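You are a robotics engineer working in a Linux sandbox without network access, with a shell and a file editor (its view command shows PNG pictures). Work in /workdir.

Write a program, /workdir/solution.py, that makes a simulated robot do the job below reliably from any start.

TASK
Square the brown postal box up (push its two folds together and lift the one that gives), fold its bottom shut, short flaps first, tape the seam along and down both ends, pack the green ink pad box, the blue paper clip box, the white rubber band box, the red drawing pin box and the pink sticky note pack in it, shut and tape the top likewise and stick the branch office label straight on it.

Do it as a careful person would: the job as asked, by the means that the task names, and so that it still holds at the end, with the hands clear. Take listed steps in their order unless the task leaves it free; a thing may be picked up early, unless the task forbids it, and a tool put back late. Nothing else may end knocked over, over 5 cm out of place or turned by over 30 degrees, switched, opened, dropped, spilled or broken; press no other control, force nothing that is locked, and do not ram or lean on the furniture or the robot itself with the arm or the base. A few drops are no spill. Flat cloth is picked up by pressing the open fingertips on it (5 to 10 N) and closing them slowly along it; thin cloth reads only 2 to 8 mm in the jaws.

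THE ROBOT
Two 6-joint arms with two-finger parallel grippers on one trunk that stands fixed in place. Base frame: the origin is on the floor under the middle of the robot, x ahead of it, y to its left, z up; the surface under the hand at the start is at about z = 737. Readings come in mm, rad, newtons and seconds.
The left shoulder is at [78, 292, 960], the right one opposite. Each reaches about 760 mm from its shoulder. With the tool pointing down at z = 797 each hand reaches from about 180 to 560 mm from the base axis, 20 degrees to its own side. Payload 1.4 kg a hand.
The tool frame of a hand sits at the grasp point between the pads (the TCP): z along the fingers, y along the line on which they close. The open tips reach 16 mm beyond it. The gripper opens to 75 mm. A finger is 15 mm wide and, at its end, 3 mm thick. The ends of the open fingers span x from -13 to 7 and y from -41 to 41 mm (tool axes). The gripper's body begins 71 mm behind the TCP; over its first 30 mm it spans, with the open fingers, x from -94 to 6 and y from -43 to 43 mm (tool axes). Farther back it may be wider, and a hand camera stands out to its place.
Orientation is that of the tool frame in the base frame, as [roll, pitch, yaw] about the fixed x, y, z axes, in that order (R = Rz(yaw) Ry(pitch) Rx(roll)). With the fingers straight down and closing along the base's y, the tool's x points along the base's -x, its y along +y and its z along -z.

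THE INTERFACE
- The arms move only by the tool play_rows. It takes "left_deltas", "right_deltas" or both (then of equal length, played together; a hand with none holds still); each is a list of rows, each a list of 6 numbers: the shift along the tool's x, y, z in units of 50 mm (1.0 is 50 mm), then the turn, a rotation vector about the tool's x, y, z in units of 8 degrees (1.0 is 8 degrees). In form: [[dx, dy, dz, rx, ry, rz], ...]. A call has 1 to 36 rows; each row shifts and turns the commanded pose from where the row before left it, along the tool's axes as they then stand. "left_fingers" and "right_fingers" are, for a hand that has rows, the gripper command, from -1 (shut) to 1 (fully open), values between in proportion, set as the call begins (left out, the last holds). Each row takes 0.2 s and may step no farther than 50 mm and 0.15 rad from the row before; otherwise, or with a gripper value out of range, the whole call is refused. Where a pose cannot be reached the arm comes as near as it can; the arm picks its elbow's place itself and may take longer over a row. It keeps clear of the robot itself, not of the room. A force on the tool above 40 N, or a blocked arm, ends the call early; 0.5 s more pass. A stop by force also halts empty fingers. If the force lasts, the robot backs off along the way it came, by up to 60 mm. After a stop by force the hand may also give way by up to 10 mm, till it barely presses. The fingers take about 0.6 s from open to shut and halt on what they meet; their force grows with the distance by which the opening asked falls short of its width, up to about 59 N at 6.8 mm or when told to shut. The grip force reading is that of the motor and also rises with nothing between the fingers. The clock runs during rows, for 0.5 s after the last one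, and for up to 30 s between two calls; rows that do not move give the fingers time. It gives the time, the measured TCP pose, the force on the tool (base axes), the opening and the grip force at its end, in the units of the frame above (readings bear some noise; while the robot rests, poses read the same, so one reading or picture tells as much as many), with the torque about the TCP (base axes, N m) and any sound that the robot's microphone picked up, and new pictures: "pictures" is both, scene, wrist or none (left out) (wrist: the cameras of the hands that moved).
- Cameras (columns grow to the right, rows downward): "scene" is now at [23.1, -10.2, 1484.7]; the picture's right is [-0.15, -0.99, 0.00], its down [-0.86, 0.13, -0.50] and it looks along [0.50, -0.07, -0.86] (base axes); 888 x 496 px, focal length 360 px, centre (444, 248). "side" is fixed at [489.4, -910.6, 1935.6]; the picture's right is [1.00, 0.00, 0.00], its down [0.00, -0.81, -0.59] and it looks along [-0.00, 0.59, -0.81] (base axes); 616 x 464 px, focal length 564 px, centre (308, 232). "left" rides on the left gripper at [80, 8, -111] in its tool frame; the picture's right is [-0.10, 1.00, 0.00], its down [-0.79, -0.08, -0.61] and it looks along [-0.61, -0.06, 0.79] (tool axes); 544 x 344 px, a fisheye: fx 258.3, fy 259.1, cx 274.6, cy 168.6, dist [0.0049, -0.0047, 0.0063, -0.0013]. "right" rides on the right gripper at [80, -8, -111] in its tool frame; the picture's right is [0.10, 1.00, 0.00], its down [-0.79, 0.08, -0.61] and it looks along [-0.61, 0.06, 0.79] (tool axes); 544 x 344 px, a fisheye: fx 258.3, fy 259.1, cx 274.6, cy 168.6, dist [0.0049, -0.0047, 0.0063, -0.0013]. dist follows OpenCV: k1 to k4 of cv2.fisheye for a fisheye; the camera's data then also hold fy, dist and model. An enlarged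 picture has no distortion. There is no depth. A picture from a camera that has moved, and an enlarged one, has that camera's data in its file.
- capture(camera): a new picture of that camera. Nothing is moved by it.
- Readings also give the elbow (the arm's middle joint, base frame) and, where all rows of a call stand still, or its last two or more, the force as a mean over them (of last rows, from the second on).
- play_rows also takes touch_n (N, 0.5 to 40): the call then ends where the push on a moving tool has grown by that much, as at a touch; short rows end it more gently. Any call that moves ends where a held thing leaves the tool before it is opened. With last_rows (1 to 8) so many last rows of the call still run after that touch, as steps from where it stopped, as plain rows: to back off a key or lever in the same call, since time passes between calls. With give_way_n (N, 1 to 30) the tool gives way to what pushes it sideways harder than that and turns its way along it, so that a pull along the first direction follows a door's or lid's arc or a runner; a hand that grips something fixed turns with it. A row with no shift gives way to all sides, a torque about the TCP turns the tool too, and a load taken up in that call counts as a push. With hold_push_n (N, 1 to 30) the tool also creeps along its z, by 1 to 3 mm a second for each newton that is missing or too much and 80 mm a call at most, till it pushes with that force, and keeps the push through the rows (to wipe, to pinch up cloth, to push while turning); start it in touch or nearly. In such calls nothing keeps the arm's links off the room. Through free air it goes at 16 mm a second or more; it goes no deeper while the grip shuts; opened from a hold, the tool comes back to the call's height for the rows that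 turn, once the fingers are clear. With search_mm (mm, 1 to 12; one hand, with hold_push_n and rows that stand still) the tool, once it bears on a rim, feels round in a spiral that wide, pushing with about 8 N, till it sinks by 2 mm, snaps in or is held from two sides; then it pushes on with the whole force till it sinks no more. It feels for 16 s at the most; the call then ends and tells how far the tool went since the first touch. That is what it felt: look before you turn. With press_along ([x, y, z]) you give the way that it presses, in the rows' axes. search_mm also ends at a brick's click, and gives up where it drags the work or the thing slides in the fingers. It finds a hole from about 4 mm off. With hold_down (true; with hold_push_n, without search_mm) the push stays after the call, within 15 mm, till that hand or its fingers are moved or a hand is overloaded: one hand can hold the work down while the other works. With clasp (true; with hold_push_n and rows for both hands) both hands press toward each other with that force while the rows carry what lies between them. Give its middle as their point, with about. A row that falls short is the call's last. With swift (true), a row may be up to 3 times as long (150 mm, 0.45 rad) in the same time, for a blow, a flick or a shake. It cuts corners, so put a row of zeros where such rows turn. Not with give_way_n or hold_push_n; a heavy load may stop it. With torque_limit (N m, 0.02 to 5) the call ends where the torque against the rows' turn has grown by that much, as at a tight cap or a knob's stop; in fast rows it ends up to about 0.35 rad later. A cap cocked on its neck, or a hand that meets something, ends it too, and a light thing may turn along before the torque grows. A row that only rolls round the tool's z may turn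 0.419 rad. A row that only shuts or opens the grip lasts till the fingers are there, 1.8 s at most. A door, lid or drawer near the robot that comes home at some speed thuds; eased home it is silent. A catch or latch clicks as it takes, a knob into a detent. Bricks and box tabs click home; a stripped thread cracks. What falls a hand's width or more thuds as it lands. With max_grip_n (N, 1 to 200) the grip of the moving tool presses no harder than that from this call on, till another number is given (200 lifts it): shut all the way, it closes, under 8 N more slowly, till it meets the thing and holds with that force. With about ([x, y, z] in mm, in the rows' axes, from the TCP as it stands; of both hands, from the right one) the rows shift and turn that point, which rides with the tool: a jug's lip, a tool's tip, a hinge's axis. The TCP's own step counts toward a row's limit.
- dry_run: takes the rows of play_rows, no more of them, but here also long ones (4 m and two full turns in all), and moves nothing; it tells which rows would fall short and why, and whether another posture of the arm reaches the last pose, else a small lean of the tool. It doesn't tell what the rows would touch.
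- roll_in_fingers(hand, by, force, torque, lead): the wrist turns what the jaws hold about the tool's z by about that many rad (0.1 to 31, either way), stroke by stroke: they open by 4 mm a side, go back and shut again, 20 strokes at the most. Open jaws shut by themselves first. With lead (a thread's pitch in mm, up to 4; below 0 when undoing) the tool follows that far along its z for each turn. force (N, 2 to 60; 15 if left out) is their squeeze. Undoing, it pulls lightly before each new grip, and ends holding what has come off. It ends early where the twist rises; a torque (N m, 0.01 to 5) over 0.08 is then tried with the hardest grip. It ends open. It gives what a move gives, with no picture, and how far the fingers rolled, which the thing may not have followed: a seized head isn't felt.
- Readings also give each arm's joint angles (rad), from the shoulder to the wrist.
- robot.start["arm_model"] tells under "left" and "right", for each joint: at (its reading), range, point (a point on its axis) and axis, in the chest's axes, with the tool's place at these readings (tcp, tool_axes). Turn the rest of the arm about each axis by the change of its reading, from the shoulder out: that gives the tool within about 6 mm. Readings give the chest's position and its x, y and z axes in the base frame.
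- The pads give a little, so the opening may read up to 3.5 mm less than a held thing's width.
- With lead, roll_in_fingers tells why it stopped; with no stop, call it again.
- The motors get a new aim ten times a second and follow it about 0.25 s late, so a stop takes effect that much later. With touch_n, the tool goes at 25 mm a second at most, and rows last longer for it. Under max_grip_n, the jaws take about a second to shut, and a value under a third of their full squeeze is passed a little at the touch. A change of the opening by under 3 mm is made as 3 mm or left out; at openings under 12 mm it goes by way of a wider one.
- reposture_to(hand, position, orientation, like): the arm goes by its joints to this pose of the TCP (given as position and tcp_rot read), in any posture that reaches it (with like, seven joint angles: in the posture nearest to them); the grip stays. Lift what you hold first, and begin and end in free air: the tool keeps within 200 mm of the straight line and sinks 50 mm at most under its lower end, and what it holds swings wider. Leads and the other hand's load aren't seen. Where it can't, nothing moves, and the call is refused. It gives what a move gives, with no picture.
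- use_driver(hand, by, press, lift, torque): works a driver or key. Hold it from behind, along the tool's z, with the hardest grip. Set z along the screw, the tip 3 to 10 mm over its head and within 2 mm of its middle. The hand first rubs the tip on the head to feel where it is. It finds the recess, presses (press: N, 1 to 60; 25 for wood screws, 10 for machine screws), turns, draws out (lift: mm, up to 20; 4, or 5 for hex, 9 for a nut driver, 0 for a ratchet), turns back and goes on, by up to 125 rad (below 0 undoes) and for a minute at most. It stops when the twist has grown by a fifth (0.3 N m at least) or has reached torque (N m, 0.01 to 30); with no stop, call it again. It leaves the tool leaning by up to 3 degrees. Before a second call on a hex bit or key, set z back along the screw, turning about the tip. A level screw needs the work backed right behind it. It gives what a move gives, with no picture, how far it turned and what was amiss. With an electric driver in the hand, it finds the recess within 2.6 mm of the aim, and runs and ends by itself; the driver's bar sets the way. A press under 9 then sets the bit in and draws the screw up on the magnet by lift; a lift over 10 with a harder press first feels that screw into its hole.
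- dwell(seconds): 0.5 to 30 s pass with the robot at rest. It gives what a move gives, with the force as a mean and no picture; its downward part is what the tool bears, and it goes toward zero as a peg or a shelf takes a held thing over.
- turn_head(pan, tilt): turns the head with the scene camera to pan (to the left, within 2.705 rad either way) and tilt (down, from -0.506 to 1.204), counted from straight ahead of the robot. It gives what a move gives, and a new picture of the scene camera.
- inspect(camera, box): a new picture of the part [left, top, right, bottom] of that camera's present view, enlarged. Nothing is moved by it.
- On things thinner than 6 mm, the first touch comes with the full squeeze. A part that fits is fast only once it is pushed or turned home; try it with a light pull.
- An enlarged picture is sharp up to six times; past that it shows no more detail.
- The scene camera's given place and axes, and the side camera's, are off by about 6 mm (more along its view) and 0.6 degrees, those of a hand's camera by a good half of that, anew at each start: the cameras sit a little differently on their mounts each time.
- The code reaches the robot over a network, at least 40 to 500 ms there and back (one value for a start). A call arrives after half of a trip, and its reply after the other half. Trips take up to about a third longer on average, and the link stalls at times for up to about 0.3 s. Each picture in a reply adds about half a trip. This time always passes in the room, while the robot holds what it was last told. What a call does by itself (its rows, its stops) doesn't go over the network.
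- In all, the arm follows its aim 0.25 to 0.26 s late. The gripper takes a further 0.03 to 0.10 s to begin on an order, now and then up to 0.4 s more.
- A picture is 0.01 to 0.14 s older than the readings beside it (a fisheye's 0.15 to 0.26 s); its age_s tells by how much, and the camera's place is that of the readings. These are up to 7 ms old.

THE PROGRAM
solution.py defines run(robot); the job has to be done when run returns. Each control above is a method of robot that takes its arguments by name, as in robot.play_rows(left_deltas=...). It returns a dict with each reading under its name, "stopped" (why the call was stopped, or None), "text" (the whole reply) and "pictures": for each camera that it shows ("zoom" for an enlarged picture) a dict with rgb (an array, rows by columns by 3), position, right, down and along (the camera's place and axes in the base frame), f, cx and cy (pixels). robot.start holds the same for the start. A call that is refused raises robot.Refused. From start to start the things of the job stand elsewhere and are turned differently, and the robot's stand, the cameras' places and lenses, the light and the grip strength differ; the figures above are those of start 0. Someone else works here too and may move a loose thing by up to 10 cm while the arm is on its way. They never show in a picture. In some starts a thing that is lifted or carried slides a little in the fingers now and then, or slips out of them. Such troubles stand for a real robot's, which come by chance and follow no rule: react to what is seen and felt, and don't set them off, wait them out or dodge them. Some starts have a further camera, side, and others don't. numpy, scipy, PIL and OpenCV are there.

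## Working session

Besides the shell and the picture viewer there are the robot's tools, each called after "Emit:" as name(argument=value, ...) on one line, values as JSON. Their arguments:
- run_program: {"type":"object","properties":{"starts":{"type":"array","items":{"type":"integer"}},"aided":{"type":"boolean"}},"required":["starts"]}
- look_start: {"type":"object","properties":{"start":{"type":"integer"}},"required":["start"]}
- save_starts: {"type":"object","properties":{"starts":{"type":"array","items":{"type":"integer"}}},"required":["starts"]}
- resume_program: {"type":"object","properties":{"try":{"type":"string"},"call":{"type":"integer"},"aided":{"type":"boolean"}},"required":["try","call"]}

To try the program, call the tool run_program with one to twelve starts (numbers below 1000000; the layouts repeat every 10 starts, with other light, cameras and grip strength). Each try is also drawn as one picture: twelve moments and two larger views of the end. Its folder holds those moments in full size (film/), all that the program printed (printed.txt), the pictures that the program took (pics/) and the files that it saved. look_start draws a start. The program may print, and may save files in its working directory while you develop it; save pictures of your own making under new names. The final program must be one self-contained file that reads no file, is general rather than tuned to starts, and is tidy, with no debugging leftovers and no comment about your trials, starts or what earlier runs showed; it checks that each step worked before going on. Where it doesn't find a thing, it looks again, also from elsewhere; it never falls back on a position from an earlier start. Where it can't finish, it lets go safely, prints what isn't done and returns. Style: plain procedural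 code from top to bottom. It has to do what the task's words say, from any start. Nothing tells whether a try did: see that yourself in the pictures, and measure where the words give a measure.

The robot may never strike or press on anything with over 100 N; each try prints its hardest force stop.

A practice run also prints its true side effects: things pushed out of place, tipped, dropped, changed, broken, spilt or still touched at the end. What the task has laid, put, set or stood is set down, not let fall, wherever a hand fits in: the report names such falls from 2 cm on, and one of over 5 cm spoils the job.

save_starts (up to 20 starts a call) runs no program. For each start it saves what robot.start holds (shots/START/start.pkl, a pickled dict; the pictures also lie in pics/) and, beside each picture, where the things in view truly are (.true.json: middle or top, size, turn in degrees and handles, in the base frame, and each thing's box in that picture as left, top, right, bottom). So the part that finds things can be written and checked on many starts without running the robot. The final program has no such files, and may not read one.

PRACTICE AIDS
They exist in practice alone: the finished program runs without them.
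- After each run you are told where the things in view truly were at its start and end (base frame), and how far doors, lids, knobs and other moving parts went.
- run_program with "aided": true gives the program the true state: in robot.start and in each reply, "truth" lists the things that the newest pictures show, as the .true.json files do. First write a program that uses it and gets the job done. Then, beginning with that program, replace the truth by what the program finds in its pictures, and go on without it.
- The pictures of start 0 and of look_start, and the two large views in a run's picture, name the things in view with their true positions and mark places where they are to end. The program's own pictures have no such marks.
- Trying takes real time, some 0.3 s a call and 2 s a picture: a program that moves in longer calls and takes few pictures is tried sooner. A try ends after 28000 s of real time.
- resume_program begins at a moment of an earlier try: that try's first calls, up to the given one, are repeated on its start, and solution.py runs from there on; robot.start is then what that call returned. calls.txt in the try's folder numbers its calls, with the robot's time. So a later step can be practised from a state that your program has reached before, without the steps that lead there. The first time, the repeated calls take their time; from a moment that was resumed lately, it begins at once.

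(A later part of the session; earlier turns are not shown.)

```bash
cd /workdir && cat src/60_square.py && cat src/90_main.py
```

```text
# ---------------------------------------------------------------- squaring the box up

def approach(plan_for, leeway=RIGID):
    """Take the hands to where a plan for the box begins, following the box if it has been moved meanwhile."""
    expected = np.inf
    for _ in range(4):
        look_at_box(leeway)
        paths, confirmed = feasible(plan_for()).paths, norm(S.box.place - expected) < 6
        views, expected = look_from(starts(paths)), S.box.place
        stays = fit_box(views + [close_up("scene", S.solids["box"][0].centre, 240)], RIGID) and norm(S.box.place - expected) < 14
        if stays or confirmed:
            note_box(place=expected)
            return paths
    raise Failed("the postal box does not stay in its place")


def fold_tool(hand, lean, tilt):
    """Fingers leaning away from the robot and tilted toward the box, so that one corner of their tips leads."""
    return turn(Y, -lean) @ turn(X, SIDE[hand] * tilt) @ pointing(0, 90, SIDE[hand] * 15)


def shearing(hand, lean, rest, angle, shift):
    """A hand's aim on its fold, in the lying box's frame, with the walls taken from their rest to this angle and the box shifted."""
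    along, onward = sin(angle) * Z - cos(angle) * Y, cos(angle) * Z + sin(angle) * Y
    force = onward * np.interp(angle, (rest, rest + 18, 112, 135), (0, 4.2, 4.2, 8))
    force -= along * np.interp(angle, (12, 35, 50, 80, 98, 112), (S.squeeze, 14, 11, 8, 11, 13))
    force *= np.clip((angle - rest + 5) / min(angle, 50), 0.35, 1)
    if hand == "left":
        lift = np.clip((angle - 65) / 15, 0, 1)  # the fingertip would stick if it slid on the table
        point, tilt, force = vec(0, 110, 9 * lift), 30, -force * Y - 2 * (1 - lift) * Z
    else:
        point, tilt = -110 * Y + 150 * along, np.interp(angle, (10, 90), (17, 42))
    return Aim(point + vec(-20, 0, 3.5) + shift, fold_tool(hand, lean, tilt), force, vec(7, SIDE[hand] * 3.5, 16), 0)


def plan_squaring(box):
    """The box is first nudged away from the tape gun; once its walls stand, it slides into the middle of its space."""
    rest = max(box.angles[0], 2)
    angles = [rest, rest + 8, rest + 18, *np.linspace(max(35, rest + 20), 80, 4), 98, 112, 122, 131]
    nudge = np.clip(50 - room_round(spot_on(box.place, vec(20, -110 - 150 * cos(rest), 20)[None]), ("box",)), 0, 15) * Y

    def leaning(hand, lean, slide):
        aims = [shearing(hand, lean, rest, angle, slide if angle > 90 else nudge) for angle in angles if hand == "right" or angle < 100]
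        hover = shifted(aims[0], vec(0, 5, 40)) if hand == "left" else shifted(aims[0], vec(0, -11, 40) - nudge)._replace(R=fold_tool(hand, lean, 6))
        plan = rate(paths_on(box.place, {hand: [hover] + aims}), ("box", "table", GUN.name))
        grazing = rate(plan.paths, ("box", "table")).ease + 6  # a finger may graze the heavy gun
        elbow = joints_for(hand, plan.paths[hand][1:5])[0][:, 2].min()  # a stretched arm misjudges its force
        return plan._replace(ease=min(plan.ease, grazing, (elbow - 70) / 3))

    def slid(slide):
        return both(lambda hand: easiest((leaning(hand, lean, slide) for lean in (15, 22, 28, 34, 40)), enough=4))
    return easiest(map(slid, (vec(0, -75, 0), vec(0, -100, 0), vec(-20, -120, 0))), enough=4)


def span():
    """How far apart the two hands' working points truly are."""
    return norm(feel("left").p - feel("right").p)


def feel_table(hovers):
    """Touch the table under hovering hands. Returns by how much each hand finds it higher than it was seen."""
    floors = {hand: shifted(aim, (S.table + 7 * abs(aim.R[2, 1]) - aim.p[2]) * Z) for hand, aim in hovers.items()}
    move({hand: [shifted(aim, 16 * Z)] for hand, aim in floors.items()}, mm=12)
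    settle(*floors)
    move({hand: [aim, pushing(aim, -4 * Z)] for hand, aim in floors.items()}, mm=6, rest=2)
    rise = {hand: feel(hand).p[2] - floors[hand].p[2] if hand in floors else 0 for hand in HANDS}
    print("   rise", np.array(list(rise.values())))  # DEV
    if abs(min(rise.values())) > 7:
        move({hand: [aim] for hand, aim in hovers.items()})
        raise Failed("the table is not where it was seen")
    return {hand: min(rise[hand], min(rise.values()) + 2) for hand in HANDS}  # any higher, a fingertip has met something else


def bear_on_folds(paths):
    """Set the left fingertip at its fold, and push the box against it with the right one. Tells whether that stayed on the card's edge."""
    hover, left, right = paths["right"][0], paths["left"][1], paths["right"][1]
    move({"left": [shifted(left, 2 * Z), pushing(left, -3 * Z)], "right": [shifted(hover, (right.p - hover.p - 2) * Z)]}, mm=8)
    settle("right")
    move({"right": [shifted(right, -2 * Z), shifted(right, NIL)]}, mm=4)
    settle("right", within=0.6)
    before = feel("right").p - right.p  # DEV
    move({hand: [pushing(aims[1], aims[1].force * vec(share, share, 1)) for share in (0.1, 0.2, 0.35)] for hand, aims in paths.items()})
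    print("   offset span %.1f" % span(), before, feel("right").p - right.p, feel("left").p - left.p)  # DEV
    return abs(span() - norm(left.p - right.p)) < 10


def folds_give(paths):
    """Push the folds together and lift the right one. The walls rise only if the fingertip bears right in its crease."""
    note_box(angles=35 * WALLS)
    move(part(paths, 1, 5), mm=8)
    diagonal = feel("right").p - feel("left").p
    height, wall = diagonal[2], np.hypot(norm(diagonal[:2]) - 220, diagonal[2])
    print("   height %.1f span %.1f" % (height, wall), feel("right").p - S.arm["right"].aim.p, feel("right").force)  # DEV
    if height > 55 and abs(wall - 148) < height**2 / 1000 + 1:
        return True
    move({hand: aims[3:1:-1] for hand, aims in paths.items()}, mm=12)
    return False


def fold_past_square(paths):
    """The card springs back, so the walls are taken well past square before they are let go."""
    left, right = paths["left"][-1], paths["right"]
    trace("35")  # DEV
    move(part(paths, 5, 8), mm=14)
    move(part(paths, 8, 9), mm=14)
    trace("98")  # DEV
    note_box(place=S.box.place + np.r_[(left.p - paths["left"][1].p)[:2], 0, 0], angles=90 * WALLS)
    move({"left": [shifted(left, turn(Z, S.box.place[3]) @ vec(0, y, z)) for y, z in ((10, 5), (70, 55), (130, 95))]}, rest=0)
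    trace("alone")  # DEV
    move({"right": right[9:]}, mm=7, rest=2)
    trace("over")  # DEV
    easing = zip(right[:6:-1], (3, 0, 3, 15, 40), (6, 4, 2, 0, 0))
    move({"right": [pushing(shifted(aim, rise * Z), -press * Z) for aim, rise, press in easing]}, mm=12)


def stands_open():
    """See how far the walls of the lying box have stayed up, if they may have been raised at all."""
    if S.box.angles[0] > 6:
        note_box(angles=60 * WALLS)
        look_at_box(58 * WALLS)
    return S.box.angles[0] > 65


def square_up():
    offset = -0.5  # of the right fingertip over the crease
    for _ in range(7):
        if stands_open():
            return
        bring_box(S.box.place[3], plan_squaring, enough=1)
        paths = approach(lambda: plan_squaring(S.box), min(S.box.angles[0] - 2, 5) * WALLS)
        rise = feel_table(starts(paths) if S.box.angles[0] < 6 else {"left": paths["left"][0]})
        S.table += (rise["left"] + rise["right"]) / 2
        rise["right"] += offset
        paths = {hand: [aim._replace(p=aim.p + rise[hand] * Z) for aim in aims] for hand, aims in paths.items()}
        borne = bear_on_folds(paths)
        if borne and folds_give(paths):
            fold_past_square(paths)
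        else:
            move({hand: [shifted(aims[1], NIL), aims[0]] for hand, aims in paths.items()}, mm=12)
            offset, S.squeeze = (offset + 1.2, min(S.squeeze + 1.5, 23)) if borne else (offset - 1.5, S.squeeze)
    raise Failed("the flat box did not open")
# ---------------------------------------------------------------- the job

PLATFORM, MAST = (-36, 0, 412, 860, 0, 870), (-10, 0, 90, 90, 0, 1500)


def begin(robot):
    S.robot, S.reply, S.scene_error = robot, robot.start, NO_ERROR
    S.arm = {hand: SimpleNamespace(error=USUAL_ERROR, load=None, gap=gap(hand), heading=np.zeros(6),
                                   sent=Aim(*read_pose(hand), at=NIL)) for hand in HANDS}
    for hand in HANDS:
        take_over(hand)
    S.view = {camera: view_of(robot.start["pictures"][camera], camera) for camera in HANDS + ("scene",)}
    S.table = 825  # until the table has been seen, keep well above it and short of its far half
    S.solids = {"robot": solids_of([PLATFORM, MAST], np.zeros(4)),
                "card": solids_of([(750, 0, 400, 900, 0, 1020)], np.zeros(4))}
    S.place, S.stances, S.box_seen, S.heard, S.strip_laid = {}, [], None, "", False
    S.random, S.squeeze = np.random.default_rng(0), 18


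def take_off(hand):
    """Draw a hand back and up till it is clear of everything."""
    arm, now = S.arm[hand], shifted(feel(hand, NIL), NIL)
    if arm.load and arm.load.thing is not LABEL and gap(hand) < 10:
        S.place[arm.load.thing.name] = np.r_[now.p[:2], S.table, 0]
        arm.load = None
    way = [opened(now, 0 if arm.load else min(75, gap(hand) + 12))]
    while len(way) < 14 and clearance({hand: cover(hand, joints_for(hand, way[-1:])[0])})[0] < 15:
        steps = [shifted(way[-1], 15 * unit(Z - back * now.R[:, 2])) for back in sorted((0, 0.7, 2), reverse=len(way) < 3)]
        way.append(easiest((rate({hand: [step]}, S.solids.keys() - {"robot"}, step) for step in steps), enough=2).choice)
    move({hand: way[:1] + list(itertools.takewhile(lambda aim: joints_for(hand, [aim])[1][0] > 0, way[1:]))}, mm=12)


def empty_hands(kept=LABEL):
    """Put back what the hands still hold, unless it is to be kept."""
    for hand in HANDS:
        if S.arm[hand].load and S.arm[hand].load.thing is not kept:
            put_back(hand)


def let_go(kept=LABEL):
    """After a mishap, take the hands off the box and empty them."""
    for hand in HANDS:
        for _ in range(2):
            with contextlib.suppress(Strayed):
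                take_off(hand)
                break
    empty_hands(kept)


def withdraw():
    let_go(kept=None)
    travel({hand: resting(hand) for hand in HANDS})


def stand_up():
    look_at_box(slack(S.box))
    if S.box.lying:
        carry(place_for(azimuth(S.home), () if S.box.lower_flaps else FOLDING, 90).choice, 90)
    if S.box.lying:
        raise Failed("the box still lies on its side")


def turn_for_taping():
    bring_box(azimuth(S.home) + 55, plan_taping)


def overturn():
    look_at_box()
    if not S.box.lower_flaps:
        bring_box(azimuth(S.home) + 20, lambda box: plan_overturning(box, box.place))
        carry(place_for(S.box.place[3], (), 180).choice, 180)
    stand_up()
    if not S.box.lower_flaps:
        raise Failed("the box still stands bottom up")


def set_for_packing():
    S.packing = packing_order()
    bring_box(azimuth(S.home), plan_all_packing)


def shutting(end):
    return [(f"creasing the right {end} flap", crease_short_flap, "right", "left"),
            (f"creasing the left {end} flap", crease_short_flap, "left", "right"),
            (f"folding the near {end} flap", fold_near_flap),
            (f"folding the far {end} flap", fold_far_flap),
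            (f"turning the box for taping its {end}", turn_for_taping),
            (f"taping the {end}", tape_seam)]


STEPS = [("looking round", survey),
         ("squaring the box up", square_up),
         ("standing it bottom up", stand_up),
         *shutting("bottom"),
         ("turning the box over", overturn),
         ("setting it for packing", set_for_packing),
         *[(f"packing thing {index + 1} of {len(GOODS)}", pack_next) for index in range(len(GOODS))],
         *shutting("top"),
         ("putting the tape gun back", put_gun_home),
         ("laying the label on", lay_label),
         ("pressing the label down", press_label)]
ATTEMPTS = 9


def recover(name, mishap):
    """Tell of a mishap and get the hands clear."""
    print(f"Trouble with {name}: {mishap}.")
    troubled()  # DEV
    for _ in range(3):
        try:
            return let_go()
        except (Failed, S.robot.Refused) as further:
            print(f"Trouble with letting go: {further}.")


def carried_out(name, step, *arguments):
    """Try a step until it has worked. Tells whether it did."""
    for S.setbacks in range(ATTEMPTS):
        try:
            empty_hands()
            step(*arguments)
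            return True
        except (Failed, S.robot.Refused) as mishap:
            recover(name, mishap)
    return False


def run(robot):
    begin(robot)
    undone, stuck = [], False
    for name, step, *arguments in STEPS:
        if stuck or not carried_out(name, step, *arguments):
            undone.append(name)
            stuck = stuck or step is not put_gun_home
    carried_out("taking the hands away", withdraw)
    print("Not done: " + "; ".join(undone) + "." if undone else "The parcel is packed, taped and labelled.")
```

View /workdir/runs/137_start206/film.png

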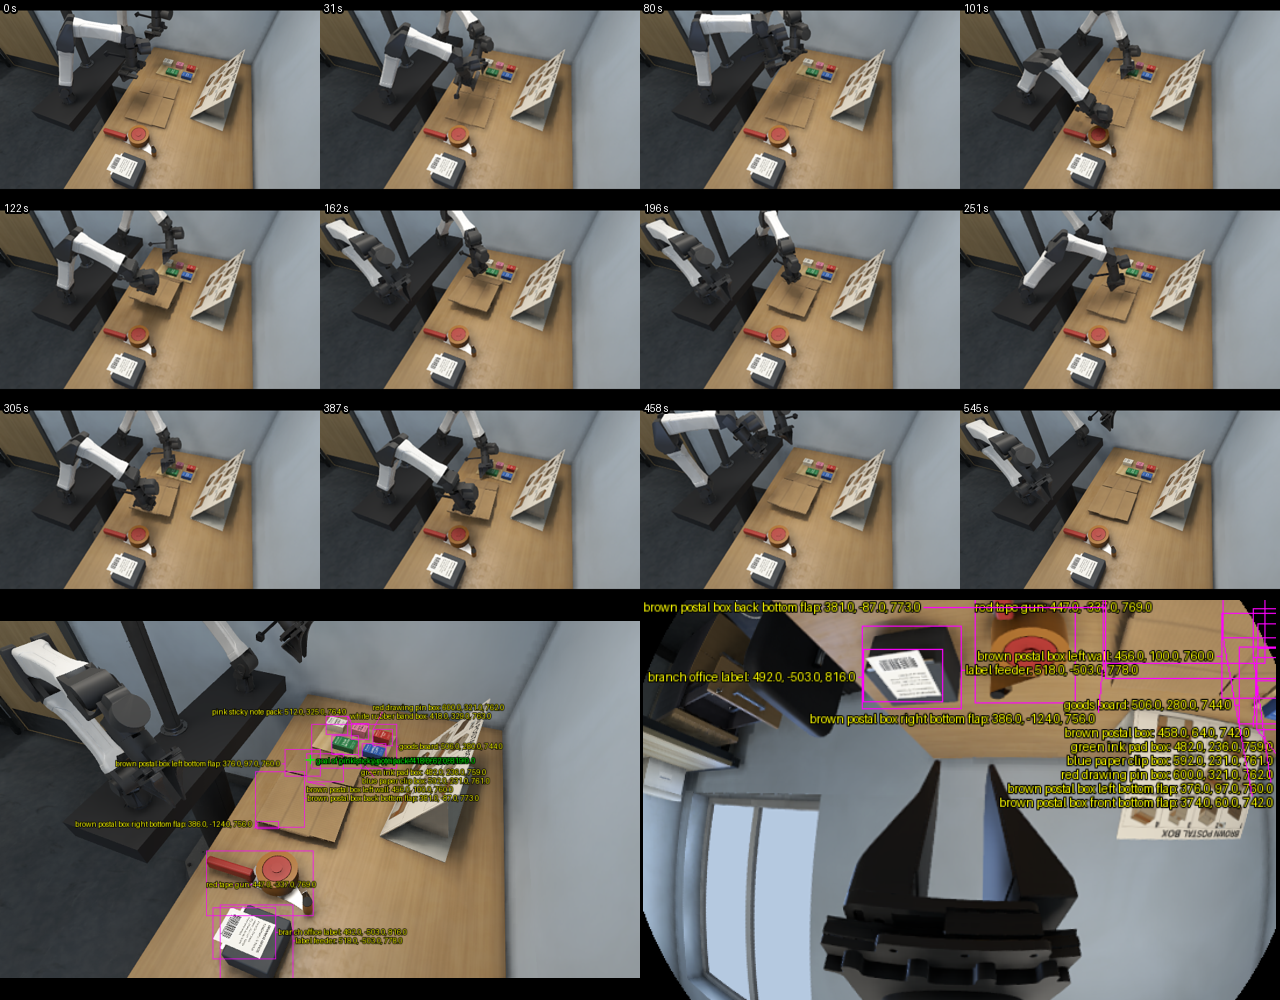

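```bash
cd /workdir && cat src/62_carry.py && head -c 9000 runs/137_start206/calls.txt | cut -c1-150; ls runs/137_start206 runs/137_start206/pics | head -80
```

```text
# ---------------------------------------------------------------- turning and tipping the box between both hands

def middle(box):
    """The height of the walls' middle over the table."""
    return 78.5 if box.lying else 47.3 if box.lower_flaps else 121.5


def limp(box):
    """Whether the box is still a mere tube, which shears."""
    return not box.lower_flaps and box.angles[2] < 20


def slack(box):
    """The leeway that the box's angles have after it has been handled."""
    return 12 * WALLS * limp(box)


def moved(box, place, tip=0, **changes):
    """The box as it will be at another place, tipped away from the robot by 0, 90 or 180 degrees."""
    box = SimpleNamespace(**{**vars(box), "place": place, **changes})
    if tip and not box.lying:
        box.lower_flaps, box.angles = 90, 90 * WALLS
    box.lying ^= tip == 90
    return box


def within_table(points):
    """How far points lie within what is known of the table."""
    return min(cv2.pointPolygonTest(S.table_top, (float(x), float(y)), True) for x, y, _ in points)


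LATTICE = np.mgrid[-1:1:5j, -1:1:7j, -1:1:5j].reshape(3, -1).T


def box_room(box, poses):
    """The room that the box has at these poses of its middle, the last of them on the table."""
    low, high = extent(box)
    body = (low + high) / 2 + LATTICE * (high - low) / 2 - middle(box) * Z
    swept = np.array([centre + body @ R.T for centre, R in poses])
    return min(room_round(swept, ("box",), 5).min(), within_table(swept[-1, [0, 4, 30, 34, -35, -31, -5, -1]]) + 45)


def sweep(box, place, tip):
    """The box's poses on its way to a place, and the room that it has on this way."""
    end, poses = moved(box, place, tip), []
    for share in np.linspace(0, 1, 7):
        x, y, _, yaw = box.place + (place - box.place) * share
        height = middle(box) * cos(tip * share) + middle(end) * sin(tip * share)
        poses.append((vec(x, y, S.table + height), turn(Z, yaw) @ turn(Y, tip * share)))
    return poses, box_room(box, poses[1:]) + max(5, 8 - box_room(box, poses[:1]))


def plan_pinch(poses, point, side, heading, dip, hand):
    """A hand pinches a flap that points along -x in the first of these poses, and takes it through the others."""
    tool = pointing(side * heading, 0, -90 * side)
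    held = [Aim(centre + R @ point, R @ turn(Y, max(dip - 15 * i, 0)) @ tool, gap=0) for i, (centre, R) in enumerate(poses)]
    free = [[opened(shifted(held[end], -back * poses[end][1][:, 0]), 44) for back in (62, 0)] for end in (0, -1)]
    lifted = [shifted(aim, 8 * Z) for aim in held[1:]]
    return rate({hand: free[0] + held[:1] + lifted + [pushing(held[-1], -1.5 * Z)] + free[1][::-1]}, ("box",), hand)


def plan_raising(box, place):
    """One hand pinches the upper flap of the lying box and stands it on its far end."""
    poses, room = sweep(box, place, 90)
    flap = vec(-88, -150 * cos(box.angles[0]), 150 * sin(box.angles[0]) - 73)
    styles = by_preference((25, 40, 10, 52), (0, 10, 20), (0, 40), HANDS[::-1]) if room > -4 else []
    plan = easiest(plan_pinch(poses, flap - SIDE[hand] * along * Y, SIDE[hand], heading, dip, hand) for heading, dip, along, hand in styles)
    return plan._replace(ease=min(plan.ease, room))


def plan_leading(box, place):
    """One hand leads the standing box by one of its upright flaps."""
    poses, room = sweep(box, place, 0)

    def plans(angle, outward, hinge, along):
        turned = [(centre, R @ turn(Z, outward) @ turn(Y, 90)) for centre, R in poses]
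        for heading, side, hand in itertools.product((35, 55, 15), (1, -1), HANDS):
            yield plan_pinch(turned, vec(-88, -side * along, hinge - 42 * sin(angle)), side, heading, 0, hand)
    flaps = zip(box.angles[1:], (180, 0, -90, 90), (77, 77, 112, 112), (25, 25, 0, 0))
    plan = easiest((plan for flap in flaps if flap[0] < 19 and room > -4 for plan in plans(*flap)), enough=5)
    return plan._replace(ease=min(plan.ease, room))


def wall_tools(hand, grips, swinging):
    """The ways in which a hand can set its shut fingertips on a wall.

    They grip the card only if they stand nearly square to it, and let it swing only if they touch it with a corner.
    """
    inward, rolls = SIDE[hand] * Y, range(-30, 151, 15)
    slants = range(25, 76, 10) if not grips else (17,) if swinging else (8, 17)
    spins = vec(-35, -15, 15, 35, 145, 165, 195, 215) if grips and swinging else np.arange(0, 360, 30)
    tools = np.array([axes(cos(slant) * inward + sin(slant) * (cos(roll) * X - sin(roll) * Z), inward) for slant in slants for roll in rolls])
    tools = (tools[:, None] @ turn(Z, spins[:, None])).reshape(-1, 3, 3)
    balls, radii = (HAND_BALLS[:, :3] - TIP) @ tools.transpose(0, 2, 1), HAND_BALLS[:, 3]
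    return tools[((balls @ inward + radii < 0) | (balls @ Z - radii > 85) & (not swinging)).all(1)]


def corner_tools(hand, spin):
    """The ways in which a hand can set its open fingers astride the corner of the upright box that lies spin off its y axis."""
    inward, leans = SIDE[hand] * Y, (-0.05, 0.15, 0.35, 0.6, 0.9, 1.3, 1.8)
    pointings = [unit(a * (inward + X) + b * (inward - X) - Z) for a in leans for b in leans]
    tools = np.array([axes(z, np.cross(across, z)) for z in pointings for across in (X, -X)])
    balls = np.vstack([HAND_BALLS] + [(FINGER_BALLS[3:] + vec(0, 22, 0, 0)) * vec(1, side, 1, 1) for side in (1, -1)])
    centres = ((balls[:, :3] - TIP) @ tools.transpose(0, 2, 1) - 118 * inward + 75 * Z) @ turn(Z, spin).T
    return tools[(distance(Solid(NIL, np.eye(3), vec(78.5, 113.5, 160)), centres) - balls[:, 3]).min(1) > -6]


# Of two hands on opposite walls, one has to grip; the other merely pushes.
SLIDING_TOOLS, SWINGING_TOOLS = [[{hand: wall_tools(hand, hand == gripping, swinging) for hand in HANDS} for gripping in HANDS]
                                 for swinging in (False, True)]
CORNER_TOOLS = {spin: {hand: corner_tools(hand, spin) for hand in HANDS} for spin in (-33, 33)}


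def plan_clasp(stations, room, tools, spin, width, force=7, opening=0):
    """Both hands squeeze the box between them, along its y axis turned by spin, and take the point midway through the stations."""
    stations = np.array(stations[:1] * 2 + stations + stations[-1:] * 2)
    turns, free = turn(Z, stations[:, 3:] + spin), np.pad(np.zeros(len(stations) - 4), 2, "linear_ramp", end_values=2)[:, None]
    plan = Plan(min(room, 12), {})
    for hand in sorted(HANDS, key=lambda hand: len(tools[hand])):
        inwards, R, best = turns @ (SIDE[hand] * Y), turns @ tools[hand][:, None], Plan(-np.inf, {})
        points = stations[:, :3] - inwards * (width / 2 + 1.5) - (free > 1) * (16 * inwards + (14 + opening) * R[..., 2])
        corners = vec(0, 0, 15) + vec(8, 3, 0) * np.tanh(8 * SIDE[hand] * tools[hand][:, 1])
        margins = joints_at(hand, points - dot(R, corners[:, None, None]), R)[1].min(1)
        for i in np.argsort(-margins)[:40]:
            if min(margins[i], plan.ease) <= max(best.ease, -8):
                break
            aims = [Aim(*pose, corners[i], opening) for pose in zip(points[i], R[i], force * inwards * (free == 0))]
            best = easiest((best, rate({hand: aims}, ("box",))), np.inf)
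        plan = Plan(min(plan.ease, best.ease), {**plan.paths, **best.paths})
        if plan.ease < -8:
            break
    return plan


def plan_dragging(box, place):
    """Shut fingertips press lightly on the flat or half open box and draw it along."""
    def plan(heading, dip, hand, near):
        touch = Aim(vec(-near, 85 - 150 * cos(box.angles[0]), 7 + 150 * sin(box.angles[0])), pointing(SIDE[hand] * heading, dip), -4 * Z, TIP, 0)
        here, there = aim_on(box.place, touch), aim_on(place, touch)
        pulling = pushing(there, there.force + 2 * unit(there.p - here.p))
        return rate({hand: [over(here, 40), over(here, 0), here, pulling, over(there, 0), over(there, 40)]}, ("box", "table"))
    plan = easiest(itertools.starmap(plan, by_preference((20, -20, 60), (80, 75), HANDS, (0, 35, 100 * (box.angles[0] < 6)))))
    return plan._replace(ease=min(plan.ease, sweep(box, place, 0)[1]))


def plan_clasping(box, place):
    """The box goes between two walls once its bottom is folded, and better by two corners once that is taped."""
    poses, room = sweep(box, place, 0)
    stations = [np.r_[centre + (28 if box.lower_flaps else 12) * Z, azimuth(R[:, 0])] for centre, R in poses]
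    taped = box.lower_flaps or box.angles[1] == 90
    by_corners = easiest(plan_clasp(stations, room, tools, spin, 230, opening=44) for spin, tools in CORNER_TOOLS.items() if taped)
    if by_corners.ease >= min(room, 2):
        return by_corners
    stations[-1][3] += np.clip(place[3] - box.place[3], -2, 2)  # it lags as it is turned
    ways = ((0, 227, 10 if box.lower_flaps else 8), (-90, 157, 7), (90, 157, 7))
    by_walls = easiest(plan_clasp(stations, room, tools, *way) for way in ways for tools in SLIDING_TOOLS)
    if box.lower_flaps:  # the fingertips may slip on the walls of a heavy box
        by_walls = by_walls._replace(ease=min(by_walls.ease, 0))
    return easiest((by_corners, by_walls))


def plan_sliding(box, place):
    """A limp box can only be led by a flap; one with an open top is best led so, too."""
    if box.lying:
        return plan_dragging(box, place)
    if limp(box):
        return plan_leading(box, place)
    if box.lower_flaps:
        return easiest((way(box, place) for way in (plan_leading, plan_clasping)), enough=2)
    return easiest((way(box, place) for way in (plan_clasping, plan_leading)), enough=-3)


def plan_overturning(box, place):
    """Lifted off its middle by shut fingertips, the box swings past its side. It is then rolled over its bottom edge."""
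    arc = [vec(-105, 0, 190)] + [vec(143 * sin(angle) - 78.5, 0, 143 * cos(angle)) for angle in (-8, 8, 22, 36, 50, 63)]
    stations = [np.r_[spot_on(box.place, vec(-50, 0, middle(box) - 22)), box.place[3]]] + [np.r_[spot_on(place, point), place[3]] for point in arc]
    room = sweep(box, place, 0)[1]
    return easiest(plan_clasp(stations, room, tools, 0, 227, 9) for tools in SWINGING_TOOLS)


MOVES = {0: plan_sliding, 90: plan_raising, 180: plan_overturning}


def best_place(near, sway, *eases, tries=500):
    """A place about as far as sway from near, at which the least of these measures of ease is high enough, or highest."""
    random, leaders, eases = S.random, [Plan(-np.inf, {}, near)] * 4, list(eases)
    for attempt in range(tries):
        refining = attempt > tries / 5 and attempt % 2
        centre = leaders[random.integers(4)].choice if refining else near
        place, least = centre + sway * random.normal(size=4) * random.choice((0.1, 0.3) if refining else (1, 1.8)) * min(1, attempt / 40), np.inf
        rival = next((i for i, leader in enumerate(leaders) if (abs(leader.choice - place) <= sway).all()), -1)
        for ease in eases:
            least = min(least, ease(place))
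            if least <= leaders[rival].ease:
                break
        else:
            leaders[rival] = Plan(least, {}, place)
            leaders.sort(key=lambda leader: -leader.ease)
        if leaders[0].ease >= 10 - 5 * attempt / tries:
            break
    return leaders[0]


def place_for(yaw, uses, tip=0):
    """A place about where the box lay flat, at which the plans in uses are easy; if tip is given, it is tipped there."""
    eases = [lambda place, use=use: use(moved(S.box, place, tip)).ease for use in (plan_standing, *uses)]
    eases += [lambda place: MOVES[tip](S.box, place).ease] * bool(tip)
    if S.box.lying and not tip:  # it can only be drawn along as it lies
        return feasible(best_place(S.box.place, vec(35, 25, 0, 0), *eases, tries=200))
    return feasible(best_place(np.r_[S.home[:3], yaw], vec(45, 55, 0, 15), *eases))


def plan_standing(box):
    return Plan(box_room(box, [(box.place[:3] + middle(box) * Z, turn(Z, box.place[3]))]), {})


def next_stage(goal):
    """The goal, or a place on the way to it, to which the box can be slid in one move."""
    def first_leg(place):
        return plan_sliding(S.box, place).ease

    def second_leg(place):
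        return plan_sliding(moved(S.box, place), goal).ease

    def headway(place):
        return (norm((goal - here) * (1, 1, 0, 2)) - norm((goal - place) * (1, 1, 0, 2))) / 4 - 8

    here, sway = S.box.place, vec(30, 30, 0, 10 * (not S.box.lying))
    places = [here + (goal - here) * share for share in (1, 0.55, 0.35)]
    stage = easiest((Plan(first_leg(place), {}, place) for place in places), enough=4)
    if stage.ease < 2:
        stage = easiest((stage, best_place(places[1], sway, first_leg, second_leg, tries=60)))
    if stage.ease < -2:
        stage = easiest((stage, best_place(places[2], sway, headway, first_leg, tries=120)))
    return feasible(stage).choice


def bring_box(yaw, *uses, enough=5):
    """Slide the box, in stages if need be, to a place where the plans in uses are easy; yaw is about how it has to stand."""
    goal, overshoot, nudges = None, 0, 0
    for _ in range(7):
        ease = min(use(S.box).ease for use in uses)
        if ease < enough:
            goal = goal or place_for(yaw, uses)
        if ease >= enough or ease >= max(min(goal.ease - 3, 3) - 2 * nudges, -3):
            feasible(Plan(ease, {}))  # DEV
            return
        stage = next_stage(goal.choice - overshoot)
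        nudge = norm(stage - S.box.place) < 25
        carry(stage)
        overshoot, nudges = np.clip(S.box.place - stage, -8, 8) * nudge, nudges + nudge
    raise Failed("the box did not get to where it can be worked on")


def carry(place, tip=0):
    """Take the box to a place, tipping it on the way, and see how it has come to stand."""
    paths = approach(lambda: MOVES[tip](S.box, place), slack(S.box))
    start, S.stances = S.box.place, [moved(S.box, place, angle) for angle in range(0, tip + 1, 90)]
    S.solids["box"] += map(box_solid, S.stances)
    if len(paths) == 2:
        carry_clasped(paths)
    elif tip or not S.box.lying:
        carry_pinched(paths)
    else:
        move(part(paths, 1), mm=9)
    note_box(**vars(S.stances.pop()))
    look_at_box(slack(S.box))
    if not tip and norm(S.box.place - place) > max(15, 0.7 * norm(start - place)):
        raise Failed("the box did not come along")


def carry_clasped(paths):
    width = norm(paths["left"][1].p - paths["right"][1].p) - 2
    for first, end, rest in ((1, 3, 1), (3, 4, 4), (4, 7, 0), (7, -2, 2)):
        move(part(paths, first, end), mm=9, deg=4, rest=rest)
        print("   span %.1f" % (span() - width), end="")  # DEV
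        if not -16 < span() - width < 16 + paths["left"][0].gap / 3:
            break
    trace("carried")  # DEV
    holds = {hand: S.arm[hand].aim for hand in HANDS}
    move({hand: [shifted(aim, NIL), shifted(aim, -16 * unit(aim.force) - (14 + aim.gap) * aim.R[:, 2])] for hand, aim in holds.items()}, mm=12)


def carry_pinched(paths):
    hand, = paths
    move(part(paths, 1, 2), mm=15)
    fingers(hand, 0, rows=5, max_grip_n=25)
    gripped = 1 < gap(hand) < 9
    if gripped:
        move(part(paths, 3, -2), mm=14, deg=5)
    trace("raised")  # DEV
    fingers(hand, 44)
    move({hand: [paths[hand][-1 if gripped else 0]]})
1 2.5 s play_rows
2 6.2 s play_rows
3 10.3 s play_rows
4 14.1 s play_rows
5 17.1 s play_rows
6 21.3 s play_rows
7 21.5 s inspect
8 21.7 s inspect
9 25.9 s play_rows
10 31.5 s play_rows
11 34.7 s play_rows
12 39.1 s play_rows
13 41.9 s play_rows
14 47.1 s play_rows
15 80.0 s play_rows
16 80.3 s inspect
17 85.2 s play_rows
18 85.5 s inspect
19 88.5 s play_rows
20 89.5 s play_rows
21 90.6 s play_rows
22 91.6 s play_rows
23 93.4 s play_rows
24 94.7 s play_rows
25 95.7 s play_rows
26 96.7 s play_rows
27 98.8 s play_rows
28 99.8 s play_rows
29 100.8 s play_rows
30 101.9 s play_rows
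31 103.4 s play_rows
32 107.2 s play_rows
33 109.9 s play_rows
34 111.9 s play_rows
35 114.2 s play_rows
36 118.0 s play_rows
37 122.1 s play_rows
38 125.6 s play_rows
39 125.8 s inspect
40 130.9 s play_rows
41 131.2 s inspect
42 137.8 s play_rows
43 138.1 s inspect
44 144.0 s play_rows
45 147.7 s play_rows
46 147.9 s inspect
47 150.9 s play_rows
48 152.0 s play_rows
49 155.1 s play_rows
50 155.3 s inspect
51 161.6 s play_rows
52 161.8 s inspect
53 167.7 s play_rows
54 171.4 s play_rows
55 171.7 s inspect
56 174.3 s play_rows
57 175.3 s play_rows
58 181.3 s play_rows
59 181.5 s inspect
60 190.0 s play_rows
61 190.2 s inspect
62 196.2 s play_rows
63 201.3 s play_rows
64 201.5 s inspect
65 204.0 s play_rows
66 205.0 s play_rows
67 208.1 s play_rows
68 208.4 s inspect
69 217.0 s play_rows
70 217.2 s inspect
71 223.0 s play_rows
72 228.1 s play_rows
73 228.4 s inspect
74 231.2 s play_rows
75 232.3 s play_rows
76 236.8 s play_rows
77 237.1 s inspect
78 244.3 s play_rows
79 244.6 s inspect
80 250.8 s play_rows
81 254.5 s play_rows
82 254.8 s inspect
83 257.5 s play_rows
84 258.6 s play_rows
85 261.3 s play_rows
86 261.5 s inspect
87 268.1 s play_rows
88 268.4 s inspect
89 271.4 s play_rows
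90 272.4 s play_rows
91 274.2 s play_rows
92 276.5 s play_rows
93 277.5 s play_rows
94 279.2 s play_rows
95 280.2 s play_rows
96 281.2 s play_rows
97 282.3 s play_rows
98 283.7 s play_rows
99 286.9 s play_rows
100 288.8 s play_rows
101 291.2 s play_rows
102 296.5 s play_rows
103 296.8 s inspect
104 305.2 s play_rows
105 305.4 s inspect
106 308.4 s play_rows
107 309.5 s play_rows
108 310.6 s play_rows
109 311.6 s play_rows
110 313.4 s play_rows
111 315.7 s play_rows
112 316.7 s play_rows
113 317.7 s play_rows
114 318.8 s play_rows
115 320.4 s play_rows
116 321.5 s play_rows
117 322.5 s play_rows
118 323.6 s play_rows
119 325.0 s play_rows
120 327.7 s play_rows
121 329.3 s play_rows
122 331.3 s play_rows
123 336.7 s play_rows
124 337.0 s inspect
125 345.2 s play_rows
126 345.5 s inspect
127 348.2 s play_rows
128 349.2 s play_rows
129 351.1 s play_rows
130 353.3 s play_rows
131 354.4 s play_rows
132 355.4 s play_rows
133 356.4 s play_rows
134 358.1 s play_rows
135 359.1 s play_rows
136 360.1 s play_rows
137 361.2 s play_rows
138 362.6 s play_rows
139 365.2 s play_rows
140 366.9 s play_rows
141 368.9 s play_rows
142 375.3 s play_rows
143 375.5 s inspect
144 384.1 s play_rows
145 384.4 s inspect
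146 387.4 s play_rows
147 388.5 s play_rows
148 389.5 s play_rows
149 390.6 s play_rows
150 392.4 s play_rows
151 394.4 s play_rows
152 395.4 s play_rows
153 396.5 s play_rows
154 398.1 s play_rows
155 399.2 s play_rows
156 400.2 s play_rows
157 401.2 s play_rows
158 402.7 s play_rows
159 405.3 s play_rows
160 407.9 s play_rows
161 410.1 s play_rows
162 412.4 s play_rows
163 416.2 s play_rows
164 420.2 s play_rows
165 426.2 s play_rows
166 426.4 s inspect
167 431.5 s play_rows
168 431.8 s inspect
169 437.3 s play_rows
170 437.6 s inspect
171 445.6 s play_rows
172 445.9 s inspect
173 452.5 s play_rows
174 458.5 s play_rows
175 458.7 s inspect
176 461.5 s play_rows
177 462.5 s play_rows
178 469.2 s play_rows
179 469.5 s inspect
180 475.9 s play_rows
181 476.2 s inspect
182 481.7 s play_rows
183 485.6 s play_rows
184 485.8 s inspect
185 488.7 s play_rows
186 489.8 s play_rows
187 492.9 s play_rows
188 493.2 s inspect
189 500.4 s play_rows
190 500.8 s inspect
191 506.6 s play_rows
192 510.5 s play_rows
193 510.8 s inspect
194 513.7 s play_rows
195 514.7 s play_rows
196 518.0 s play_rows
197 518.3 s inspect
198 525.2 s play_rows
199 525.5 s inspect
200 531.8 s play_rows
201 535.7 s play_rows
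202 535.9 s inspect
203 538.6 s play_rows
204 539.7 s play_rows
205 540.7 s play_rows
206 541.8 s play_rows
207 545.2 s play_rows
runs/137_start206:
calls.txt
film
film.png
pics
printed.txt
solution.py

runs/137_start206/pics:
000_left.json
000_left.png
000_right.json
000_right.png
000_scene.json
000_scene.png
000_side.json
000_side.png
001_left.json
001_left.png
001_right.json
001_right.png
002_left.json
002_left.png
002_right.json
002_right.png
004_left.json
004_left.png
004_right.json
004_right.png
005_left.json
005_left.png
005_right.json
005_right.png
007_left.json
007_left.png
007_right.json
007_right.png
008_left.json
008_left.png
008_right.json
008_right.png
010_zoom.json
010_zoom.png
011_zoom.json
011_zoom.png
012_left.json
012_left.png
012_right.json
012_right.png
013_left.json
013_left.png
013_right.json
013_right.png
015_left.json
015_left.png
015_right.json
015_right.png
016_left.json
016_left.png
016_right.json
016_right.png
018_left.json
018_left.png
018_right.json
018_right.png
019_left.json
019_left.png
019_right.json
019_right.png
021_left.json
021_left.png
021_right.json
021_right.png
023_zoom.json
023_zoom.png
024_left.json
024_left.png
024_right.json
024_right.png
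026_zoom.json
```

```bash
cd /workdir && cat exp.py; cat dev.py; cat wrapper.py; cat i.sh
```

```text
from dev import *
def setup(steps):
    D.patience=18;f=steps[16]
    def crease_top(): goods();f[1](*f[2:])
    steps[16]=(f[0],crease_top)
    return steps
"""dev harness: runs job.STEPS with truth logging, state pickles (auto resume) and hooks from exp.py"""
import sys,os,glob,pickle,contextlib,traceback,shutil,time,copy
import job
from job import *
from PIL import Image
np.set_printoptions(precision=1,suppress=True,linewidth=220)
D=SimpleNamespace(n=0,T={},k=0,heard=[],t=0)
class Proxy:
    def __init__(s,r): s.r=r;s.start=r.start;s.Refused=r.Refused
    def __getattr__(s,name):
        def f(**k):
            r=getattr(s.r,name)(**k);D.n+=1;note(r)
            if r.get('stopped'): print(D.n,'STOPPED',r['stopped'])
            odd=[l for l in r['text'].split('\n') if 'reach' in l or 'short' in l or 'clear' in l]
            if odd: print(D.n,'TEXT',odd)
            if r.get('heard'): D.heard.append((D.n,r['heard']))
            return r
        return f
def note(r):
    if 'time_s' in r: D.t=r['time_s'];D.m=D.n
    for t in r.get('truth',[]) or []: D.T[t['name'].replace('brown postal box ','')]=dict(t,n=D.n)
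def save(i):
    pickle.dump((vars(D),{k:v for k,v in vars(S).items() if k!='robot' and (k!='views' or i==1)},i),open(f'state_{i:02d}_{D.n}_t{D.t}.pkl','wb'))
def main(robot):
    import exp
    P=Proxy(robot);first=0;t=robot.start.get('time_s',1)
    if t>0:
        fs=[f for f in glob.glob('/workdir/runs/*/state_*_t*.pkl') if abs(float(f.split('_t')[-1][:-4])-t)<.06]
        fs=glob.glob('/workdir/runs/'+exp.STATE) if hasattr(exp,'STATE') else fs
        for f in sorted(fs,key=os.path.getmtime)[::-1]:
            d,s,first=pickle.load(open(f,'rb'))
            if 'left_position' not in robot.start or norm(vec(*s['reply']['left_position'])-robot.start['left_position'])<3: break
        vars(D).update(d);D.n=getattr(D,'m',D.n-1);S.box_seen=None;S.heard='';S.gun_taken=True;S.squeeze=18;S.strip_laid=False;S.setbacks=0;S.stances=[];S.random=np.random.default_rng(0);S.gun_rest=s["place"].get(GUN.name);vars(S).update(s);S.robot=P;D.k=0;print('resumed',f)
    else: note(robot.start);D.first=robot.start['pictures'];job.begin(P)
    steps=exp.setup(list(job.STEPS))
    for i,(name,fn,*a) in enumerate(steps):
        if i<first: continue
        if i>first: save(i)
        print(f'== {i} {fn.__name__} call {getattr(D,"m",D.n)} t {D.t}')
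        if not job.carried_out(name,fn,*a): return print('GAVE UP')
    save(len(steps));print('== end call',D.m,'t',D.t)
def run(robot):
    shutil.copy('/workdir/exp.py','exp.txt');shutil.copy('/workdir/job.py','job.txt')
    with open('out.txt','w',buffering=1) as f, contextlib.redirect_stdout(f):
        try: main(robot)
        except SystemError: print('ENOUGH Error')
        except Exception: print(D.n,D.t,''.join(traceback.format_exc().splitlines(True)[7:])[-400:])
        if D.heard: print('heard',*[f"{n}:{str(h).replace(', ','').replace('rip','r')}" for n,h in D.heard][-20:])
PARTS={'brown postal box':('centre',(0,0,-76.7)),'back wall':('centre',(0,0,76.7)),'right wall':('centre',(111.7,0,0)),'left wall':('centre',(-111.7,0,0))}
for _e,_s in (('bottom',-1),('top',1)):
    PARTS.update({f'front {_e} flap':('pivot',(0,45.5*_s,-76.7)),f'back {_e} flap':('pivot',(0,45.5*_s,76.7)),f'right {_e} flap':('pivot',(111.7,41.5*_s,0)),f'left {_e} flap':('pivot',(-111.7,41.5*_s,0))})
def boxpose(age=2):
    k=[n for n in PARTS if n in D.T and D.T[n]['n']>=D.n-age and PARTS[n][0] in D.T[n]]
    if len(k)<3: return None
    th=shear();a=np.array([PARTS[n][1] for n in k],float);b=np.array([D.T[n][PARTS[n][0]] for n in k])
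    h=np.clip(a[:,2]+75,0,150);e=a[:,0]-np.clip(a[:,0],-110,110);a[:,0]+=h*cos(th)+e*(sin(th)-1);a[:,2]+=h*(sin(th)-1)-e*cos(th)
    R=Rotation.align_vectors(b-b.mean(0),a-a.mean(0))[0].as_matrix()
    return b.mean(0)-R@a.mean(0),R
def shear():
    c=[(D.T[n]['n'],180-D.T[n]['now'] if n=='back wall' else D.T[n]['now']) for n in('back wall','left wall','right wall') if n in D.T];return max(c)[1] if c else 90
def boxline(age=2):
    o=''.join(' '+''.join(w[0] for w in n.split()[:2])+'=%d'%D.T[n]['now'] for n in sorted(D.T,key=lambda n:n.split()[::-1]) if 'flap' in n and D.T[n]['n']>=D.n-age and abs(D.T[n]['now'])>2.5);b=boxpose(age)
    if not b: return '?'+o
    d=(b[0]-S.box.place[:3]-middle(S.box)*Z)@turn(Z,S.box.place[3]);tilt=np.degrees(np.arccos(min(1,abs(b[1][2]).max())))
    return '%s yaw%+.1f'%(d,wrap(azimuth(b[1][:,0])+90-S.box.place[3],180))+(' TILT%.0f'%tilt if tilt>1.5 else '')+' w=%d'%shear()+o
def snap(name,point=None,radius=170,cam=None):
    pics=D.first;cam=cam or('side' if 'side' in pics else 'scene');point=S.box.place[:3]+(middle(S.box)+25)*Z if point is None else point
    if cam=='side' and cam not in S.view: S.view[cam]=view_of(pics[cam],cam)
    v=job.close_up(cam,point,radius);Image.fromarray(v.rgb).save(f'{D.n:03d}_{name.replace(" ","_")}.png');return v
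def goods():
    b=boxpose(9)
    if b: print('  goods',*[f"{g.name[:2]}{((D.T[g.name]['centre']-b[0])@turn(Z,S.box.place[3])+vec(0,0,47.3)).round().astype(int)}" for g in GOODS if norm(D.T[g.name]['centre']-b[0])<130])
def trace(name):
    if not D.trace or not hasattr(S,'box'): return
    snap(name);print(D.n,name,boxline(0),'|',*[f'{h[0]}{(feel(h).p-S.arm[h].aim.p).round().astype(int)}F{feel(h).force.round().astype(int)}' for h in HANDS if norm(S.arm[h].aim.force)>0],roller() if S.arm['right'].load else '')
def troubled():
    D.k+=1;print(D.n,'  in',*[f.name for f in traceback.extract_tb(sys.exc_info()[2])[1:]]);trace('trouble')
    if D.k>getattr(D,'patience',3): raise SystemError('enough')
job.troubled=troubled;job.trace=trace;D.trace=True
_fit_box=job.fit_box
def fit_box(views,*a):
    before=copy.deepcopy(S.box);r=_fit_box(views,*a)
    if hasattr(S,'robot'):
        print(D.n,'   true',boxline());pickle.dump((views,a,before,S.table,copy.deepcopy(D.T),D.n),open(f'fit_{D.n:03d}.pkl','wb'))
    return r
job.fit_box=fit_box
job.Slot.__new__.__defaults__=(0,)
def roller():
    g=D.T.get('red tape gun');b=boxpose(0)
    if not g or g['n']<D.n or not b: return ''
    ax=b[1][:,2]*np.sign(b[1][:,2]@level(S.box.place[3]));R=turn(Z,azimuth(ax));c=(g['centre']-b[0])@R;h=(g['handles'][0]-b[0])@R
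    lean=atan2((h-c)[1],(h-c)[2])-10.7;G=axes(-X,-cos(lean)*Z-sin(lean)*Y);r=c+G@vec(141.5,-50.5,0)-47.3*Z
    return 'roller %.0f %.0f %.0f lean %.0f tilt %d gap %.1f'%(c[0]+(c-h)[0]*1.5,r[1],r[2],lean,g['tilt'],gap('right'))
import sys,os; sys.path.insert(0,'/workdir'); sys.dont_write_bytecode=True
os.environ.setdefault('OMP_NUM_THREADS','1')
import dev
def run(robot): dev.run(robot)
#!/bin/bash
# i.sh n : compact troubles of the last n runs
for d in $(ls -d /workdir/runs/*/ | sort -V | tail -${1:-1}); do echo "#### $(basename $d)"
awk '/== [0-9]+ /{s=$0;sub(/.*== /,"",s);split(s,a," ");st=a[1]"@"a[4]} /Trouble/{m=$0;sub(/.*Trouble with [^:]*: /,"",m);sub(/\(the readings.*/,"",m);sub(/INJECTED row/,"INJ",m);m=substr(m,1,70); if($0~/letting go/)print st,"LETGO",m} /^[0-9]+   in /{w=$0;sub(/ +in /," ",w);gsub(/ (move|play)/,"",w);print st,w,"->",m} /GAVE|Error|== end/{s=$0;sub(/.*== end/,"end",s);print s}' $d/out.txt; done
```

```bash
cd /workdir && cat src/75_pack.py
```

```text
# ---------------------------------------------------------------- packing
# The hand is nearly as long as the box, so its slant settles where along the box it sets a thing down.

FLOOR, PACKED_END = 7.5, -99
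Slot = namedtuple("Slot", "slants across right_end bottom")


def size_of(good):
    _, _, length, width, _, height = good.blocks[0]
    return length, width, height


def packing_order():
    """The goods and their slots: two at the box's right end, the two nearest in its middle, and the last on top."""
    by_distance = sorted(GOODS, key=lambda good: norm(S.place[good.name][:3] - SHOULDER["left"]))
    first, second, last = sorted(by_distance[2:], key=size_of)
    slanting = (35, 41)
    ends = [(first, Slot(slanting, -33, PACKED_END, FLOOR)), (second, Slot(slanting, 33, PACKED_END, FLOOR))]
    middles = [(good, Slot(range(0, int((80 - size_of(other)[0]) / 1.7), 3), slot.across, PACKED_END + size_of(other)[0] + 9, FLOOR))
               for good, (other, slot) in zip(by_distance[1::-1], ends)]
    return ends + middles + [(last, Slot(slanting, 26, PACKED_END, FLOOR + size_of(second)[2]))]


def plan_packing(box, good, slot):
    """The way down into a slot; the choice is the grip that goes with it."""
    length, width, height = size_of(good)
    touching = [other.name for other in GOODS] + ["box", "board", "table"]

    def plan(slant):
        along = max(-6 - 1.7 * slant, -62)
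        grip = Aim(vec(min(slot.right_end - along, -13) + length / 2, 0, max(21, height - 5)), pointing(0, 90 - slant), NIL, NIL, width + 20)
        way = [Aim(vec(slot.across * share, along, z), turn(Y, -slot.across / 4) @ pointing(-90, 90 - lean), NIL, NIL, 0) for share, z, lean
               in ((0.5, 215, max(slant, 25)), (0.7, 110, max(slant, 6)), (0.8, 75, slant), (1, slot.bottom + grip.p[2], slant))]
        pick, put = rate({"left": [aim_on(S.place[good.name], grip)]}, touching), rate(paths_on(box.place, {"left": way}), touching, grip)
        return put._replace(ease=min(put.ease + 3, pick.ease + 9, room_beside(box_solid(box), pick.paths)))
    return easiest(map(plan, slot.slants))


def plan_all_packing(box):
    return Plan(min(plan_packing(box, good, slot).ease for good, slot in S.packing), {})


def holds(good):
    """Whether the left fingers have a good, which may have come to lie on its side."""
    return min(abs(gap("left") + 1 - size) for size in size_of(good)[1:]) < 4.5


def put_in(good, slot):
    bring_box(azimuth(S.home), plan_all_packing, enough=0)
    _, paths, grip = plan_packing(S.box, good, slot)
    aim = reach_for(good, "left", grip, 65 * Z)
    move({"left": [over(aim, 30), aim]}, mm=15)
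    settle("left")
    fingers("left", 0, rows=5, max_grip_n=22)
    print("   gap", gap("left"))  # DEV
    if not holds(good):
        move({"left": [aim, over(aim)]})
        raise Failed(f"the fingers missed the {good.name}")
    S.arm["left"].load = Load(good, grip, 0.6, -grip.p @ grip.R, np.array([np.r_[(15 * Z - grip.p) @ grip.R, 30]]))
    del S.solids[good.name]
    move({"left": [over(S.arm["left"].aim, 70)]}, mm=15, rest=0)
    travel(starts(paths))
    move(part(paths, 1, 3), mm=12)
    settle("left")
    goal = paths["left"][-1]
    move({"left": [over(goal, 4), pushing(goal, -1.5 * Z)]}, mm=7)
    short, loose = feel("left").p - goal.p, gap("left") + 9
    print("   down", grip.p, short, feel("left").force)  # DEV
    trace("in")  # DEV
    if norm(short[:2]) > 25 or slot.bottom + short[2] + size_of(good)[2] > 84 or not holds(good):
        raise Failed(f"the {good.name} did not go into the box")
    S.arm["left"].load, S.place[good.name] = None, np.r_[goal.p[:2], S.table, 0]
    goal = over(goal, max(0, short[2] - 3))
    move({"left": [opened(goal, loose)]}, rest=2, max_grip_n=200)
    move({"left": [opened(aim, loose) for aim in [over(goal, 22)] + paths["left"][-2::-1]]}, mm=14, rest=0)


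def packed(good):
    """Whether a good is in the box. One that has left the fingers near its rim or beside it is looked for."""
    def depth():
        return -distance(box_solid(S.box), S.place[good.name][:3] + 70 * Z)
    look_at_box(8 * FLAPS, hands=("left",))
    if good.name not in S.solids and depth() < 25:
        try:
            look_for(good, "left")
        except Failed:
            return depth() > -100  # so near to the box, only its walls can hide it
    return depth() > 0


def pack_next():
    good, slot = S.packing[0]
    if not packed(good):
        put_in(good, slot)
    if not packed(good):
        raise Failed(f"the {good.name} lies beside the box")
    S.solids.pop(good.name, None)
    del S.packing[0]
```

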